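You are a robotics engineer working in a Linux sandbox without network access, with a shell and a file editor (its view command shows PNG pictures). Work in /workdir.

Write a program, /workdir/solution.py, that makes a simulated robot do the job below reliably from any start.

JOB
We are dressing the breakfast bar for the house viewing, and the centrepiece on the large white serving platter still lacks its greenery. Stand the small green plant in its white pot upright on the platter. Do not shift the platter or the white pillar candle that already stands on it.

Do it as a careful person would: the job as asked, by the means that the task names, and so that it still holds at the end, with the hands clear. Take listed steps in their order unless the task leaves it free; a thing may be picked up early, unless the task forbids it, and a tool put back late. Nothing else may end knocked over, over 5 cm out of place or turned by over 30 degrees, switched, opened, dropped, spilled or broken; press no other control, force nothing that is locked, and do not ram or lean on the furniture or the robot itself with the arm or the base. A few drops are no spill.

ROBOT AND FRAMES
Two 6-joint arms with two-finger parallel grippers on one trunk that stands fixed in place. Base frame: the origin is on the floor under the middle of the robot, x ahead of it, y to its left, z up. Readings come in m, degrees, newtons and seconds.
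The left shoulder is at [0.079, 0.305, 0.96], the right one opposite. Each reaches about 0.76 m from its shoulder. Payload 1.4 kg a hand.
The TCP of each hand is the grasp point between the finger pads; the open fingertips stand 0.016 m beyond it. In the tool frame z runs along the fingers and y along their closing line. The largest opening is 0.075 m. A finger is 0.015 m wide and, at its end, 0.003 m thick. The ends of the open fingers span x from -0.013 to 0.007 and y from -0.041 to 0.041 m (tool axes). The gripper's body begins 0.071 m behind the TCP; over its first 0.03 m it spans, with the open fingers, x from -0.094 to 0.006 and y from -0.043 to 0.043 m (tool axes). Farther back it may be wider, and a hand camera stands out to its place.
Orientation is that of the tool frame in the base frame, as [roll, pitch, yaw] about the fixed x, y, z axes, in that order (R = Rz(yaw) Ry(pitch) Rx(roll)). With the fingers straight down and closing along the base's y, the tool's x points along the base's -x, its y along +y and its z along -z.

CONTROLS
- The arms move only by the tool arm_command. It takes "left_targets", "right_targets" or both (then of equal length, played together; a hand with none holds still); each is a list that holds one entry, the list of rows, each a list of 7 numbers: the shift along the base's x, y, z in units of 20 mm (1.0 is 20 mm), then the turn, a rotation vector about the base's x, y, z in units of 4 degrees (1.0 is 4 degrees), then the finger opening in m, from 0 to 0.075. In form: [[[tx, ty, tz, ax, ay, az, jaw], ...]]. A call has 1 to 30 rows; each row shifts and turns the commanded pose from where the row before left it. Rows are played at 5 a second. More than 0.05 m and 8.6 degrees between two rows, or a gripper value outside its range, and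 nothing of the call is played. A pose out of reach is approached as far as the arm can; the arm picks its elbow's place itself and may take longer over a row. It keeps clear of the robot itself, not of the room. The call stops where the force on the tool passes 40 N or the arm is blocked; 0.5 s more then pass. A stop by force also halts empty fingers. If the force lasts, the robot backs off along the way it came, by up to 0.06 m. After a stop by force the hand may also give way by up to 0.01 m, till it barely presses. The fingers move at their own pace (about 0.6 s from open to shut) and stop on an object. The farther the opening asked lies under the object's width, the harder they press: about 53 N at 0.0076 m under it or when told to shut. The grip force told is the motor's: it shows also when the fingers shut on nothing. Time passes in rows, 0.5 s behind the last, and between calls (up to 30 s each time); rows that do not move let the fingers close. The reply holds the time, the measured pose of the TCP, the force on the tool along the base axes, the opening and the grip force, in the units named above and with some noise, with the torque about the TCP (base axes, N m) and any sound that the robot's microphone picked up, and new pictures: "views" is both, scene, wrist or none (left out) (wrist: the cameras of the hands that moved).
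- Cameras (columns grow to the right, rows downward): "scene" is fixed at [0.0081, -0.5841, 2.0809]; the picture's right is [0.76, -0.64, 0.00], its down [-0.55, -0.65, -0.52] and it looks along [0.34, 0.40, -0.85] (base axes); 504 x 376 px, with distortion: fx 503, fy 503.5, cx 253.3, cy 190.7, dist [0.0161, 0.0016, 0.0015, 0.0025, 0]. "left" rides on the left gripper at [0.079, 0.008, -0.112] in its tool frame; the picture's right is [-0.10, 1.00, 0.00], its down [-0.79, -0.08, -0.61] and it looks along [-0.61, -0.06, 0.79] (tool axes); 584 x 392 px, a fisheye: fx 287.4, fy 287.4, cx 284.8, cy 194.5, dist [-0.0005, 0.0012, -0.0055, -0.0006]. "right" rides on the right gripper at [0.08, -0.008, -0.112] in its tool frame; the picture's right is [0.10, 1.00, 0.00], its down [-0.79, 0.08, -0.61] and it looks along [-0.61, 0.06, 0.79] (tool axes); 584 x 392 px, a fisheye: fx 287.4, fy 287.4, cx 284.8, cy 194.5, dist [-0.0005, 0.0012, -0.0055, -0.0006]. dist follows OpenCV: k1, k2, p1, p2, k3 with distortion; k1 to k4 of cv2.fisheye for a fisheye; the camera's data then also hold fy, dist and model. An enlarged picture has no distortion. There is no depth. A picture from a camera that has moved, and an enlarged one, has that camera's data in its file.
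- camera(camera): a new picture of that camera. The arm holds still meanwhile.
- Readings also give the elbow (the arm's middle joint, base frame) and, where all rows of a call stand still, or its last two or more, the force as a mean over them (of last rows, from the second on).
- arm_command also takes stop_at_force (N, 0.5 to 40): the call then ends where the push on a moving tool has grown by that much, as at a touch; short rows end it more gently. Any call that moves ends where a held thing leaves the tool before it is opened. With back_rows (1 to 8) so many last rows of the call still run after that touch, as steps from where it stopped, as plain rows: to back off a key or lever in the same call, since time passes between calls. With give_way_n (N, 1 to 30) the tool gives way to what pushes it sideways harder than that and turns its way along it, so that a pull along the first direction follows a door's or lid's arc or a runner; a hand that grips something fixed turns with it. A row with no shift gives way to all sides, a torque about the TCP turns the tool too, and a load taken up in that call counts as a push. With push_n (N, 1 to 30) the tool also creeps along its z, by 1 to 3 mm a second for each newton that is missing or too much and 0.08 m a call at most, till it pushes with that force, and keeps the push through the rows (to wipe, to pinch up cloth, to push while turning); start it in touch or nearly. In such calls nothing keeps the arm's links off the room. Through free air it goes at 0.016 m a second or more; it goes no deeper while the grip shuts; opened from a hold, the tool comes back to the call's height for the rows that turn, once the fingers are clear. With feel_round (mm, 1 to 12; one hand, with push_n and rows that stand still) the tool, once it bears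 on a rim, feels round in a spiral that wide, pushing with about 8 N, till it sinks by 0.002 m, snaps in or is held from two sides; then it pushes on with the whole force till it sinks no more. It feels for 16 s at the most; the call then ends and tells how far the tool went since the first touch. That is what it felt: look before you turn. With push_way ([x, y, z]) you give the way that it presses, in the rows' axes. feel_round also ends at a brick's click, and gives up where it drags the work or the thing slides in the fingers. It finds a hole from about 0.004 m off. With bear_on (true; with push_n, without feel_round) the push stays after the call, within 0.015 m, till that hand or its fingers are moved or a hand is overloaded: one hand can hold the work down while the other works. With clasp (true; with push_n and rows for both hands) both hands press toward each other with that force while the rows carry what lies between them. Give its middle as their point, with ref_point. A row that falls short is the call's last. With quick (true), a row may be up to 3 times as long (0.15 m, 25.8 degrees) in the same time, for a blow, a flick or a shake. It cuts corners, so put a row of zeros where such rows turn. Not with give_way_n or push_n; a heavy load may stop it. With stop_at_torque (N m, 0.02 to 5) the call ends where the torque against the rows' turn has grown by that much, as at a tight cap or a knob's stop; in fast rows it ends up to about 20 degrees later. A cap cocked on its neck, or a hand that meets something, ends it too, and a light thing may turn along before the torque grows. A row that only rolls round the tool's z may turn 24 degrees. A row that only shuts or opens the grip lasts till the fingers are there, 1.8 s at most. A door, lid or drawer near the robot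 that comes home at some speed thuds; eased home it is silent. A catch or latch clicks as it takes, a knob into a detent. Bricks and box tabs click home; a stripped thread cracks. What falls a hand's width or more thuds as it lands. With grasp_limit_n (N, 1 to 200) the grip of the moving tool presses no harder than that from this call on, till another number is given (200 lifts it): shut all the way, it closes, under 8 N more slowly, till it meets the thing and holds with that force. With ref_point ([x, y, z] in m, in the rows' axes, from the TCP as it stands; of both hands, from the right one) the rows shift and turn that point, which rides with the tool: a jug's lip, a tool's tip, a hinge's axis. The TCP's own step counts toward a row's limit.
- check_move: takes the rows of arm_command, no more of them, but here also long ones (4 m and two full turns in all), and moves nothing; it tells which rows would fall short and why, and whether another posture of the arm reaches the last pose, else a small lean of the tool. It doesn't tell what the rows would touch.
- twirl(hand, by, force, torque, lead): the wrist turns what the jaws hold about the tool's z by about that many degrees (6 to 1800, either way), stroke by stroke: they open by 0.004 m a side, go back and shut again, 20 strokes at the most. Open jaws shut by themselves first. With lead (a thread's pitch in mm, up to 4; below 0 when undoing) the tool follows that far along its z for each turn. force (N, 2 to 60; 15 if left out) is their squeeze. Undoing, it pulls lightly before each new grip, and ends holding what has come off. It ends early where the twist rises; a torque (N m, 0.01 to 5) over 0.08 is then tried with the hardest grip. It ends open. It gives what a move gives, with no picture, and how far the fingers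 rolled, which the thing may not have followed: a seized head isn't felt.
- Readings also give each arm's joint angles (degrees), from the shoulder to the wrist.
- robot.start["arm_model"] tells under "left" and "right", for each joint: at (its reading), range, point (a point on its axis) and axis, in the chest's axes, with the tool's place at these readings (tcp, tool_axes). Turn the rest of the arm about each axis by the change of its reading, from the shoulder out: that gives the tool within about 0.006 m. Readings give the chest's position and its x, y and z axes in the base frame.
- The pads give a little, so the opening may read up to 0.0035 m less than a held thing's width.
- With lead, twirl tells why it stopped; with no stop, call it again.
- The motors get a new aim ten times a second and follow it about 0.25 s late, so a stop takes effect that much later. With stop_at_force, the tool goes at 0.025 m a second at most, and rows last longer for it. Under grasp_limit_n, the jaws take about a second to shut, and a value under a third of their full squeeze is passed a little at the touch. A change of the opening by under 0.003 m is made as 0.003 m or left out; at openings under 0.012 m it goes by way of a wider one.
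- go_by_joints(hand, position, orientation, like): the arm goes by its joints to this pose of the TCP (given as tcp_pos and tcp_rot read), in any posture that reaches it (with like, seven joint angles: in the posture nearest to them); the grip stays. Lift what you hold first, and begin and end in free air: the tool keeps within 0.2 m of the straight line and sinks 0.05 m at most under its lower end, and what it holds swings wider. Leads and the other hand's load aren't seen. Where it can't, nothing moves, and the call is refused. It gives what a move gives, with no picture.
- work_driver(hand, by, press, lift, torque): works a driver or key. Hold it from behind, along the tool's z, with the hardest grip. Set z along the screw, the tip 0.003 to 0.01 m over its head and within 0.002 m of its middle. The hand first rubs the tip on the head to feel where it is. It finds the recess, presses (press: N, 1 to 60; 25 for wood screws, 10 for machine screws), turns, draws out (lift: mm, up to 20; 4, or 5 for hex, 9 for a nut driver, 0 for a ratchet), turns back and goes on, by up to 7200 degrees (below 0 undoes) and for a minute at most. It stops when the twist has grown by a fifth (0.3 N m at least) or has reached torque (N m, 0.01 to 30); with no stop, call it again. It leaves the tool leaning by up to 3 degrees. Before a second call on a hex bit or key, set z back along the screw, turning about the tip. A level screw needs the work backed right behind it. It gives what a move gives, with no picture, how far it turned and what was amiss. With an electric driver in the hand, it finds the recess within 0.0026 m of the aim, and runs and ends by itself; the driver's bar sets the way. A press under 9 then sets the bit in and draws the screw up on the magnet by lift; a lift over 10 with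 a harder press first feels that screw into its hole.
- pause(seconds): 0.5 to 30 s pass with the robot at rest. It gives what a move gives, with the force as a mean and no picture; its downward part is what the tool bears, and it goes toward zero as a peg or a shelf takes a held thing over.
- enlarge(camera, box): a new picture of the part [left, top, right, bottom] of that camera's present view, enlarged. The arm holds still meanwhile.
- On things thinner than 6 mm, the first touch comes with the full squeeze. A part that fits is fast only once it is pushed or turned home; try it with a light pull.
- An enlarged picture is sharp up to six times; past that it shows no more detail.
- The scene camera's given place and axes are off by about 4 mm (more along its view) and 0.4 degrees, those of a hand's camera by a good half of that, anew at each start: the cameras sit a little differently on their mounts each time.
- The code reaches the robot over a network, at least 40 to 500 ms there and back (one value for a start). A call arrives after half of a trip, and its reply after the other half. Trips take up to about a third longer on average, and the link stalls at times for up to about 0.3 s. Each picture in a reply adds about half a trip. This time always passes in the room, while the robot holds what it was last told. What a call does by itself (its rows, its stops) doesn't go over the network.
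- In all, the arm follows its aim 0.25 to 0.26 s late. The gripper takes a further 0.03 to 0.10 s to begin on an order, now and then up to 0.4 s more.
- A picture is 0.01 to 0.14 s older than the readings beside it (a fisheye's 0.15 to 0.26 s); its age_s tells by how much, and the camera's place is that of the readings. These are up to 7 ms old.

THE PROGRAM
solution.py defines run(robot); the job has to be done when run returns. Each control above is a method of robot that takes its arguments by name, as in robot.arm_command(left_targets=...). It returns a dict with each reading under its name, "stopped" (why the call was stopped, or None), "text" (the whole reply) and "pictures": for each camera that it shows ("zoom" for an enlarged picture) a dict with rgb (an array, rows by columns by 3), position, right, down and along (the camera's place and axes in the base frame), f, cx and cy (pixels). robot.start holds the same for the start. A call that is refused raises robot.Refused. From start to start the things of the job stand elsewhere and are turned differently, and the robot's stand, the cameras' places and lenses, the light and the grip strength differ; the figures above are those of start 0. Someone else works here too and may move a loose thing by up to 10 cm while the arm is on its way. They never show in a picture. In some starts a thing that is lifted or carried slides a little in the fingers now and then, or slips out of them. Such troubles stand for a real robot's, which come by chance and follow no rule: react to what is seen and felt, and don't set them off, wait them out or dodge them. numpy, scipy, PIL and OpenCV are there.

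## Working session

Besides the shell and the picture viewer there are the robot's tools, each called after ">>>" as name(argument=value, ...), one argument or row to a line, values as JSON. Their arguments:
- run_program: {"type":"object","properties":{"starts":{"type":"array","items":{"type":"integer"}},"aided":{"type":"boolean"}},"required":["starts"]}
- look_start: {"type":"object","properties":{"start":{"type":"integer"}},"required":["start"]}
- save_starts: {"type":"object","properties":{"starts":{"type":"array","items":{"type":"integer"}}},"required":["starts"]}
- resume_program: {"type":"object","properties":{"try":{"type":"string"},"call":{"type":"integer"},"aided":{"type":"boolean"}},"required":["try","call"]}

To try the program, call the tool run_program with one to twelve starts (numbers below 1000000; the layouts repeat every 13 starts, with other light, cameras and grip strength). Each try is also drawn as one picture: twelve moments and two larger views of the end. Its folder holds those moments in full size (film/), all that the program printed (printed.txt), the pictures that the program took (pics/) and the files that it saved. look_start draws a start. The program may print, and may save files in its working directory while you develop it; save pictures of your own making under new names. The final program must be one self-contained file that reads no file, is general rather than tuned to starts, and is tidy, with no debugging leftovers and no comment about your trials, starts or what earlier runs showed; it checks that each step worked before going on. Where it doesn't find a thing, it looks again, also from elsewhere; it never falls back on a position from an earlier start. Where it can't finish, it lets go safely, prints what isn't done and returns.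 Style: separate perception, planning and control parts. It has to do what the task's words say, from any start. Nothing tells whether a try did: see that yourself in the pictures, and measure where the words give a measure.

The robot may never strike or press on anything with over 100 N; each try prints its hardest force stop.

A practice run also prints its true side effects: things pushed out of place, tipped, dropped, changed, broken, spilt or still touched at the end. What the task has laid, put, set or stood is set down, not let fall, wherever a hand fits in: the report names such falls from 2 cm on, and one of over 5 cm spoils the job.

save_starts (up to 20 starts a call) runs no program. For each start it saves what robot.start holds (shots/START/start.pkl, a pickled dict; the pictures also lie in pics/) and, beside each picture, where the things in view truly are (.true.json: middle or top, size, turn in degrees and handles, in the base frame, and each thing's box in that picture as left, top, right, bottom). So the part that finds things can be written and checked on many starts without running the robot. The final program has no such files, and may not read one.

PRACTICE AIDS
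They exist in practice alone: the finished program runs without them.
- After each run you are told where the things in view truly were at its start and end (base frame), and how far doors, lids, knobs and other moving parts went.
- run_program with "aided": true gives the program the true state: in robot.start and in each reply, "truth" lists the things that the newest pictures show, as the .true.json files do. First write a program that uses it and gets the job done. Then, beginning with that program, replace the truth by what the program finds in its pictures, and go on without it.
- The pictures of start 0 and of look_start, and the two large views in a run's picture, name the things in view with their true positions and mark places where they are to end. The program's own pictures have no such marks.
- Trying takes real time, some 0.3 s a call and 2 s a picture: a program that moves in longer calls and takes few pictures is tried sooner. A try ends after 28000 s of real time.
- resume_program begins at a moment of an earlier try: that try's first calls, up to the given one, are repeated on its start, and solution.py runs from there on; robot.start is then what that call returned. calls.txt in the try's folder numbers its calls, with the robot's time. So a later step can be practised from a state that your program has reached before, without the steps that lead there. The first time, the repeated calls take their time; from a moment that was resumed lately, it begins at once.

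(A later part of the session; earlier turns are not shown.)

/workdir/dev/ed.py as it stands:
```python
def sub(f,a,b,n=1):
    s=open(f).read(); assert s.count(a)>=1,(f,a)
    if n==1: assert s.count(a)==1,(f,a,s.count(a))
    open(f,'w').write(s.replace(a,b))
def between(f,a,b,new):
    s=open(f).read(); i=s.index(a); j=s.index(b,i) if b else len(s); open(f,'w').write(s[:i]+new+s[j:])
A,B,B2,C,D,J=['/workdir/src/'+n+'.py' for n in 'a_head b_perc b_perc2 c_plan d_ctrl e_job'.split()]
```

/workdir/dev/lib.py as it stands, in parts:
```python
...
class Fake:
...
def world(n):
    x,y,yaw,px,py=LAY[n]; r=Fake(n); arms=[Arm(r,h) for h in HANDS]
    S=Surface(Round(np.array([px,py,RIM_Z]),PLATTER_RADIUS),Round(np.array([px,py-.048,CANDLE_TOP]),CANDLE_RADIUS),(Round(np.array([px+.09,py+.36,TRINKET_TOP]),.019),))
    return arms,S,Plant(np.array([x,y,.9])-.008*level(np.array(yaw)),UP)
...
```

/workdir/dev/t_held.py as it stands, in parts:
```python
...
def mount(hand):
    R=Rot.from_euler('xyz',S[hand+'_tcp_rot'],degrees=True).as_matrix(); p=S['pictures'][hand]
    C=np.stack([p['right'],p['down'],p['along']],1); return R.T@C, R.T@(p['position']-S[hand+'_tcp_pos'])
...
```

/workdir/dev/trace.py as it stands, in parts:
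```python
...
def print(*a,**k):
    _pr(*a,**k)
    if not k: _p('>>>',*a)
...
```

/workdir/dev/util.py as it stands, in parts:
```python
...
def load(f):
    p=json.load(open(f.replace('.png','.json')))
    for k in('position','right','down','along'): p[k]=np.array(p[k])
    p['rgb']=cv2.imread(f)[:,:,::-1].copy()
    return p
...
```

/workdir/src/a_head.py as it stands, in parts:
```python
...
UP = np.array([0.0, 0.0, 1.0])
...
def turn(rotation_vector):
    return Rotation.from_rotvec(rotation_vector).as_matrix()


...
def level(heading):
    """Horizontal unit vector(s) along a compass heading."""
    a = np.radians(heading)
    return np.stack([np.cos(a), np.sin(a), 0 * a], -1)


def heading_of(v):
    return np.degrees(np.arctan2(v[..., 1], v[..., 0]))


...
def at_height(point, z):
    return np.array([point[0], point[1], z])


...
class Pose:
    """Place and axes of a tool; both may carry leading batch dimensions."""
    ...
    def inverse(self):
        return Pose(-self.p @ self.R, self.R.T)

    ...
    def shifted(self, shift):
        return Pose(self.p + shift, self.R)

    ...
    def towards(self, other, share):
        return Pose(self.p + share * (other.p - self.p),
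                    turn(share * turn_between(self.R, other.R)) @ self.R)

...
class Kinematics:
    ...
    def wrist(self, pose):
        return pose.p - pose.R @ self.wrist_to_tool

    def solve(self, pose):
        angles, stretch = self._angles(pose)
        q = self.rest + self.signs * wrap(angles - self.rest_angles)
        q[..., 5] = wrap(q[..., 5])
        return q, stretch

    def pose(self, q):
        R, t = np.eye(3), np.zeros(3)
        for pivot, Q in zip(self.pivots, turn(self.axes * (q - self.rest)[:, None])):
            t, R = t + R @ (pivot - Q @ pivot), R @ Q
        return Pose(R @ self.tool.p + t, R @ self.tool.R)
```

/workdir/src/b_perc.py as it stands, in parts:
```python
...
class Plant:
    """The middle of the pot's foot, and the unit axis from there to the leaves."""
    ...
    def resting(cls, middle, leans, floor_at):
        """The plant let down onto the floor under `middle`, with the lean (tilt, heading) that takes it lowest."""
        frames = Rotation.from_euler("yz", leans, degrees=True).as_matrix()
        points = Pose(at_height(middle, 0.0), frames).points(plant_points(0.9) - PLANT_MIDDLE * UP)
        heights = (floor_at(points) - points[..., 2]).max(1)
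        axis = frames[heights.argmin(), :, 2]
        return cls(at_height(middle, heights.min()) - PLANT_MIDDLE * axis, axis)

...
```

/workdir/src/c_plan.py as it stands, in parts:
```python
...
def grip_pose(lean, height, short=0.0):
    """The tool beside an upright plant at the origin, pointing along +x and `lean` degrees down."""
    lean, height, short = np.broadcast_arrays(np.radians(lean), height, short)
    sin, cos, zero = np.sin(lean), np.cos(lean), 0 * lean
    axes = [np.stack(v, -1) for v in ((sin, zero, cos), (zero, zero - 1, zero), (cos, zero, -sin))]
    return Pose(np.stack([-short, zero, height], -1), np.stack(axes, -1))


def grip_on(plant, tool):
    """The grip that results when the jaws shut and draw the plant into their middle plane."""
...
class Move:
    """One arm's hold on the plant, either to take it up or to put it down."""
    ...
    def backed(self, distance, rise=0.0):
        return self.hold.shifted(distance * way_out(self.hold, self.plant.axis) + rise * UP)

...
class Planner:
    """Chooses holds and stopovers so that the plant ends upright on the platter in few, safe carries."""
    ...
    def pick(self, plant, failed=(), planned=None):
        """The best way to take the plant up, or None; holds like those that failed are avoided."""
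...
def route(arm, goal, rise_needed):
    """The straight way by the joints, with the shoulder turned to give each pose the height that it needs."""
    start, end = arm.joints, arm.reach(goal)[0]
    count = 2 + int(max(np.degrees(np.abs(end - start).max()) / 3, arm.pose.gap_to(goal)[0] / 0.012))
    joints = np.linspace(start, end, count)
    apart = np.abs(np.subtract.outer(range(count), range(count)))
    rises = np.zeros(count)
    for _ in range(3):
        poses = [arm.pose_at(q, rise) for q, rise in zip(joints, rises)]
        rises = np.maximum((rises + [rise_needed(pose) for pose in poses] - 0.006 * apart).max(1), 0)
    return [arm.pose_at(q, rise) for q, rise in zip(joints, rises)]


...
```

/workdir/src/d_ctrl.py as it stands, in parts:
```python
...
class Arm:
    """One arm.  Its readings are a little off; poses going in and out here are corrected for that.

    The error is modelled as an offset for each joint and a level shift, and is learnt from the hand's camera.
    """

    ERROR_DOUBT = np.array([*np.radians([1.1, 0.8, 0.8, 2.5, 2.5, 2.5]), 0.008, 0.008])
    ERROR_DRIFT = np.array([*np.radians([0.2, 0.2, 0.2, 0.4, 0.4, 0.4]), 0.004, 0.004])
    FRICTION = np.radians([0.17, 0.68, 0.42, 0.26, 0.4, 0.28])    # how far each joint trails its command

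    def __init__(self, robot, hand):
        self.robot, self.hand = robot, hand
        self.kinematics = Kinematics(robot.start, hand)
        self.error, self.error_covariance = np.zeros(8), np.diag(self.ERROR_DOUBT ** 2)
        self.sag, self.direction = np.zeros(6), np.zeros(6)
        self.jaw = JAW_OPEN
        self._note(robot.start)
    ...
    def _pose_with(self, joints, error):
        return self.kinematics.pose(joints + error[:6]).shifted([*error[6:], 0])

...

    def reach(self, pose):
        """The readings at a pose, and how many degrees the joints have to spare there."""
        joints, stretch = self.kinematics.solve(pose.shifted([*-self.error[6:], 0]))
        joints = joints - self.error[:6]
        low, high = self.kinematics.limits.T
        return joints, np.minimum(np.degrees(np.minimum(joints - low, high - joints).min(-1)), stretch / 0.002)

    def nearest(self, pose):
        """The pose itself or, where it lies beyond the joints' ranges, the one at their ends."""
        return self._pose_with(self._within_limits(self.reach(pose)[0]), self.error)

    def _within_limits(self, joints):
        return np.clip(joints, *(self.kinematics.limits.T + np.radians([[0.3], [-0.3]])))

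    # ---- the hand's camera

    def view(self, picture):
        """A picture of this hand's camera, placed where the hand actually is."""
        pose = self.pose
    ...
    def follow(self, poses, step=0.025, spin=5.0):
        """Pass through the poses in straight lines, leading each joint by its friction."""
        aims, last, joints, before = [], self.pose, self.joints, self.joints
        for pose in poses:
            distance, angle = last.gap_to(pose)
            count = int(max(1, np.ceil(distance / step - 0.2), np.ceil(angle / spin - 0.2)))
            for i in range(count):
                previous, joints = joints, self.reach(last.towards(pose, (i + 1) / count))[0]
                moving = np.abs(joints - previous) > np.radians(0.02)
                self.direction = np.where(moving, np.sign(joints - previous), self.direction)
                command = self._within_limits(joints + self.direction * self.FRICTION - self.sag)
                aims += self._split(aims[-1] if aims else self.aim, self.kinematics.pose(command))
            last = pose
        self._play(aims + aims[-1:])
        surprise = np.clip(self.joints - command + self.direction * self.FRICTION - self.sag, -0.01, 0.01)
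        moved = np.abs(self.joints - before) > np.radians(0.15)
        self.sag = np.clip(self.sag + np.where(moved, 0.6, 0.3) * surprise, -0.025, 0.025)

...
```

View /tmp/a.png

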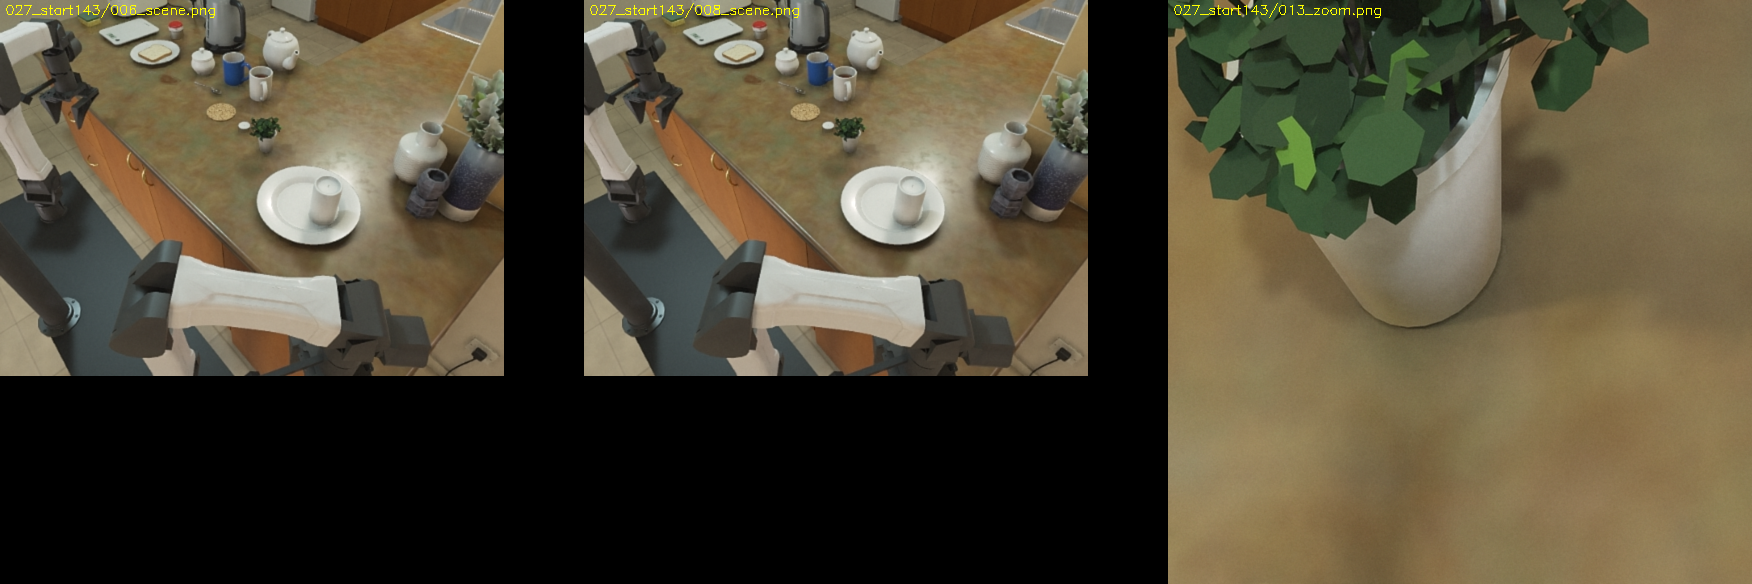

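```bash
cd /workdir/dev && python3 - <<'E'
from lib import *
def cam(p): return Pose(np.array(p['position']),Rotation.from_matrix(np.array([p['right'],p['down'],p['along']]).T).as_matrix())
r=Fake(0); a=Arm(r,'left'); c0=cam(r.start['pictures']['left']); mount=a.reading.inverse()@c0
for f in sorted(glob.glob('/workdir/runs/027_start143/pics/0[0-6]*_left.json'))[:8]:
    t=cam(json.load(open(f)))@mount.inverse(); q,st=a.kinematics.solve(t)
    print(f[-13:],t.p,np.degrees(q).round(),round(st*1000,1))
arms,S,pl=world(0); P=Planner(arms,S); a=arms[0]; a.error[:6]=np.radians([-.2,.7,.5,2.2,1.7,.7])
for hd,roll in ((-69,-10),(23,10)):
    g=Pose(np.array([.642,.082,.9]),turn(np.radians(hd)*UP))@Pose(np.zeros(3),turn(np.radians([-roll,0,0])))@grip_pose(49,.039,.004)
    m=Move(a,g,Plant(np.array([.642,.082,.9]),UP),0)
    print(hd,np.degrees(np.arcsin(g.R[2,1])),[(np.degrees(a.reach(p)[0]).round().tolist(),round(float(a.kinematics.solve(p)[1]*1000))) for p in (g,m.backed(.105,.012),m.backed(.135,.04))])
E
```

```text
000_left.json [0.295 0.377 0.885] [-15.   7. 119.  53.  90. -16.] 202.8
012_left.json [0.622 0.217 1.01 ] [-6. 61. 23. 76. 50. 95.] 1.9
026_left.json [ 0.529 -0.001  1.008] [  46.   49.   45.   65.  125. -101.] 19.6
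030_left.json [0.55  0.009 0.973] [  44.   49.   53.   55.  123. -104.] 29.4
033_left.json [0.612 0.054 0.945] [  35.   54.   51.   47.  121. -113.] 27.5
048_left.json [0.645 0.283 1.063] [ -8.  45.  38.  56.  41. -77.] 11.9
055_left.json [0.543 0.014 1.016] [ 45.  60.  24.  79. 131. -98.] 2.0
059_left.json [0.574 0.023 0.983] [  43.   64.   26.   70.  134. -103.] 3.2
-69 -10.0 [([10.0, 51.0, 58.0, 36.0, 59.0, 125.0], 39), ([-0.0, 39.0, 69.0, 43.0, 54.0, 114.0], 60), ([-4.0, 37.0, 64.0, 53.0, 52.0, 110.0], 50)]
23 10.0 [([30.0, 47.0, 65.0, 31.0, 115.0, -132.0], 52), ([41.0, 33.0, 79.0, 36.0, 120.0, -122.0], 82), ([44.0, 30.0, 75.0, 44.0, 122.0, -118.0], 74)]
```

```bash
cd /workdir/dev && python3 - <<'E'
from ed import *
between(D,"    def reach(self, pose):","    def _within_limits",'''    def reach(self, pose):
        """The readings at a pose, and how many degrees the joints have to spare there."""
        joints, stretch = self.kinematics.solve(pose.shifted([*-self.error[6:], 0]))
        joints = joints - self.error[:6]
        low, high = self.kinematics.limits.T
        spare = np.degrees(np.minimum(joints - low, high - joints).min(-1))
        return joints, np.minimum(spare, (stretch - self.ELBOW_RESERVE) / 0.0015)

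    def joints_near(self, pose):
        """The readings at a pose or, where the arm does not get there, as near as it gets."""
        short = max(self.ELBOW_RESERVE - self.kinematics.solve(pose.shifted([*-self.error[6:], 0]))[1], 0.0)
        inward = level(heading_of(self.kinematics.root - self.kinematics.wrist(pose)))
        return self._within_limits(self.reach(pose.shifted(1.1 * short * inward))[0])

    def nearest(self, pose):
        return self._pose_with(self.joints_near(pose), self.error)

''')
sub(D,"    FRICTION = ","    ELBOW_RESERVE = 0.007       # nearer to full stretch, neither the moves nor the force readings are sound\n    FRICTION = ")
sub(D,"self.reach(last.towards(pose, (i + 1) / count))[0]","self.joints_near(last.towards(pose, (i + 1) / count))")
sub(C,"start, end = arm.joints, arm.reach(goal)[0]","start, end = arm.joints, arm.joints_near(goal)")
E
cat > t13.py <<'E'
from lib import *
arms,S,pl=world(0); P=Planner(arms,S); a=arms[0]
for z in (.925,.96):
  print('z',z,[(p,max([round(r,3) for r in np.arange(.4,.85,.005) if a.reach(Pose(at_height(a.kinematics.root+r*level(-25.),z),turn(np.radians(155)*UP)@grip_pose(180-p,0).R))[1]>1.5],default=0).item()) for p in (30,40,50,60,70,80,90)])
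print('radius from left shoulder at heading -22; columns: standing, then lying heading relative to radial 0..330')
for r in (.45,.5,.54,.57,.6,.62,.64,.67,.7,.73):
    mid=a.kinematics.root+r*level(-22.); row=[]
    for le in [[(0,0)]]+[[(74,-22+h)] for h in range(0,360,30)]:
        m=P.pick(Plant.resting(mid,le,S.floor))
        row.append('%s%4.0f/%2.0f'%(m.arm.hand[0],np.degrees(np.arctan2(-grip_on(m.plant,m.hold).R[2,2],grip_on(m.plant,m.hold).R[0,2])),m.cost) if m else '   --   ')
    print('%.2f'%r,' '.join(row))
E
python3 t13.py
```

```text
z 0.925 [(30, 0.695), (40, 0.655), (50, 0.615), (60, 0.57), (70, 0.52), (80, 0.48), (90, 0.43)]
z 0.96 [(30, 0.685), (40, 0.645), (50, 0.6), (60, 0.55), (70, 0.505), (80, 0.46), (90, 0.4)]
radius from left shoulder at heading -22; columns: standing, then lying heading relative to radial 0..330
0.45 r  46/10 l-160/28 l-160/28 l  34/21 l  40/13 l  40/12 l  40/12 l  40/12 l  40/12 l  40/12 l  40/13 r  40/15 r  37/15
0.50 l  43/12 l-160/28 l-160/28 l  34/24 l  40/13 l  40/13 l  40/13 l  49/14 l  40/13 l  40/13 l  40/14 r  37/18 r  34/18
0.54 l  43/12 l-150/28 l-150/28 l  34/28 l  37/14 l  37/13 l  49/15 l  52/23 l  46/15 l  37/13 l  37/15 r  37/23 r  34/24
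0.57 l  43/14 l-150/28 l-150/28 l-150/29 l  34/16 l  40/15 l  52/19 l  52/33 l  52/19 l  40/15 l  34/16 l-150/28 l-150/28
0.60 l  46/16 l-150/28 l-150/28 l-150/29 l  34/19 l  40/18 l  52/27    --    l  52/27 l  40/18 l  34/19 l-150/29 l-150/28
0.62 l  49/21 l-150/28 l-150/28 l-150/30 l  34/21 l  37/21 l  55/39    --    l  55/39 l  37/21 l  34/21 l-150/29 l-150/28
0.64 l  52/30 l-150/29 l-150/29 l-150/31 l-160/37 l  34/26 l  55/55    --    l  55/55 l  34/26 l-150/34 l-150/30 l-150/29
0.67    --    r-150/39 l-150/31 l-150/32    --       --       --       --       --       --    l-160/43 l-150/32 l-150/31
0.70    --       --    l-150/36 l-150/35    --       --       --       --       --       --       --    l-150/35 l-150/36
0.73    --       --       --       --       --       --       --       --       --       --       --       --       --   
```

```bash
cd /workdir && grep -n "MOVED platter" -B26 runs/027_start141/trace.txt | grep -v "learn\|sight_platter" | cut -d- -f2- | cut -c1-130 | tail -19; echo; grep -A60 "release  | true.*z25" runs/027_start141/trace.txt | grep -v "learn\|sight_platter\|set_jaw gap [567][0-9].*XX" | cut -c1-130 | head -36
```

```text
230 645s sight_plant 0.35 0.50 n32 (555 -24) tilt 157/49 | true 601 -4 z-15 yaw 19 tilt 77
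234 652s sight_plant 0.31 0.43 n32 (582 -29) tilt 93/120 | true 601 -4 z-15 yaw 19 tilt 77
241 674s sight_plant 0.33 0.60 n32 (567 32) tilt 157/-60 | true 601 -4 z-15 yaw 19 tilt 77
245 681s sight_plant 0.58 0.82 n32 (610 -7) tilt 75/-179 | true 601 -4 z-15 yaw 19 tilt 77
245 681s pick l lean 37 h 43 s 4 hd -39 roll -40 slack 4 cost 22.1 (618 6) tilt 72/-165
251 706s sight_plant 0.69 0.73 n5 (610 3) tilt 74/171 | true 601 -4 z-15 yaw 19 tilt 77
251 706s pick r lean 52 h 34 s 4 hd 12 roll 25 slack 2 cost 40.5 (610 3) tilt 74/171
257 731s sight_plant 0.38 0.69 n5 (619 9) tilt 75/163 | true 601 -4 z-15 yaw 19 tilt 77
257 731s pick r lean 52 h 30 s 4 hd 18 roll 20 slack 6 cost 29.0 (619 9) tilt 75/163
260 735s sight_plant 0.53 0.78 n5 (618 11) tilt 76/169 | true 601 -4 z-15 yaw 19 tilt 77
260 735s pick r lean 52 h 29 s 4 hd 15 roll 18 slack 3 cost 24.6 (618 11) tilt 76/169
262 741s sight_crown [ 1.6 -8.1 12.7] w0.93 h0.92 | true 601 -4 z-15 yaw 19 tilt 77
264 745s >>> Trying again: the right hand did not get where it was sent.
264 745s release  | true 601 -4 z-15 yaw 19 tilt 77 lag 0.0 F [10.  5.  7.]
265 746s set_jaw gap 75.0
7. -5.  0.]

451 1225s release  | true 550 -138 z25 yaw 162 tilt 13 lag -2.9 F [ 1. -0.  1.]
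452 1227s set_jaw gap 51.7
453 1229s set_jaw gap 74.6
458 1241s sight_crown [  9.7 -42.8   7.1] w0.47 h0.43 | true 579 -142 z-9 yaw 109 tilt 75
460 1241s sight_plant 0.68 0.97 n32 (580 -141) tilt 76/-32 | true 579 -142 z-9 yaw 109 tilt 75
460 1241s pick l lean -150 h 31 s 0 hd -61 roll -16 slack 2 cost 34.6 (580 -141) tilt 76/-32
467 1266s sight_plant 0.49 0.90 n5 (586 -132) tilt 73/-29 | true 579 -142 z-9 yaw 109 tilt 75
467 1266s pick l lean -150 h 30 s 0 hd -47 roll -15 slack 3 cost 32.3 (586 -132) tilt 73/-29
471 1270s sight_plant 0.43 0.96 n5 (586 -129) tilt 70/-28 | true 579 -142 z-9 yaw 109 tilt 75
471 1270s pick l lean -150 h 40 s 0 hd -41 roll -11 slack 3 cost 30.2 (586 -129) tilt 70/-28
473 1274s sight_crown [-4.4  7.2 19.4] w0.97 h0.45 | true 579 -142 z-9 yaw 109 tilt 75
476 1278s settle miss [ 0.7  0.6 -3.1] 0.2 F [ 6. -4.  1.]
477 1280s set_jaw gap 55.9
478 1280s MOVED candle [ 0. -1.  0.]
478 1280s put [lean -150 h 39 s -1] room 2 estz -8 l lean -150 h 39 s -1 hd -60 roll -0 slack 59 cost 24.5 (475 42) tilt 68/-60
479 1284s >>> Trying again: the left hand did not get where it was sent.
479 1284s release  | true 576 -142 z-8 yaw 109 tilt 76 lag 0.0 F [12. -9.  2.]
480 1286s set_jaw gap 62.9
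481 1288s set_jaw gap 75.0
483 1292s MOVED candle [ 0. -1.  0.]
484 1292s sight_plant 0.42 0.54 n32 (541 -145) tilt 162/81 | true 542 -102 z-13 yaw 96 tilt 65
488 1305s sight_plant 0.34 0.36 n32 (524 -95) tilt 83/-19 | true 542 -102 z-13 yaw 96 tilt 65
492 1317s sight_plant 0.51 1.00 n32 (554 -95) tilt 66/28 | true 542 -102 z-13 yaw 96 tilt 65
492 1317s pick l lean -150 h 41 s 0 hd 2 roll -14 slack 13 cost 30.9 (554 -95) tilt 66/28
496 1342s >>> Trying again: the left hand did not get where it was sent.
498 1342s sight_plant 0.35 0.41 n32 (525 -95) tilt 83/-19 | true 542 -102 z-13 yaw 96 tilt 65
502 1357s sight_plant 0.34 0.36 n32 (524 -96) tilt 83/-19 | true 542 -102 z-13 yaw 96 tilt 65
506 1368s sight_plant 0.42 0.87 n32 (557 -94) tilt 64/27 | true 542 -102 z-13 yaw 96 tilt 65
506 1368s pick r lean -160 h 40 s -0 hd 27 roll -0 slack 63 cost 32.1 (557 -94) tilt 64/27
510 1376s sight_plant 0.60 0.97 n5 (552 -97) tilt 64/27 | true 542 -102 z-13 yaw 96 tilt 65
510 1376s pick r lean -160 h 40 s -0 hd 27 roll -0 slack 66 cost 31.6 (552 -97) tilt 64/27
514 1380s sight_plant 0.42 0.92 n5 (551 -98) tilt 63/27 | true 542 -102 z-13 yaw 96 tilt 65
514 1380s pick r lean -160 h 40 s 0 hd 27 roll -0 slack 66 cost 31.4 (551 -98) tilt 63/27
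516 1385s sight_crown [-8.  -3.1 17. ] w0.81 h0.36 | true 542 -102 z-13 yaw 96 tilt 65
517 1387s settle miss [ 0.6 -0.4  0.9] 0.2 F [-4. -2. -0.]
518 1389s set_jaw gap 55.8
```

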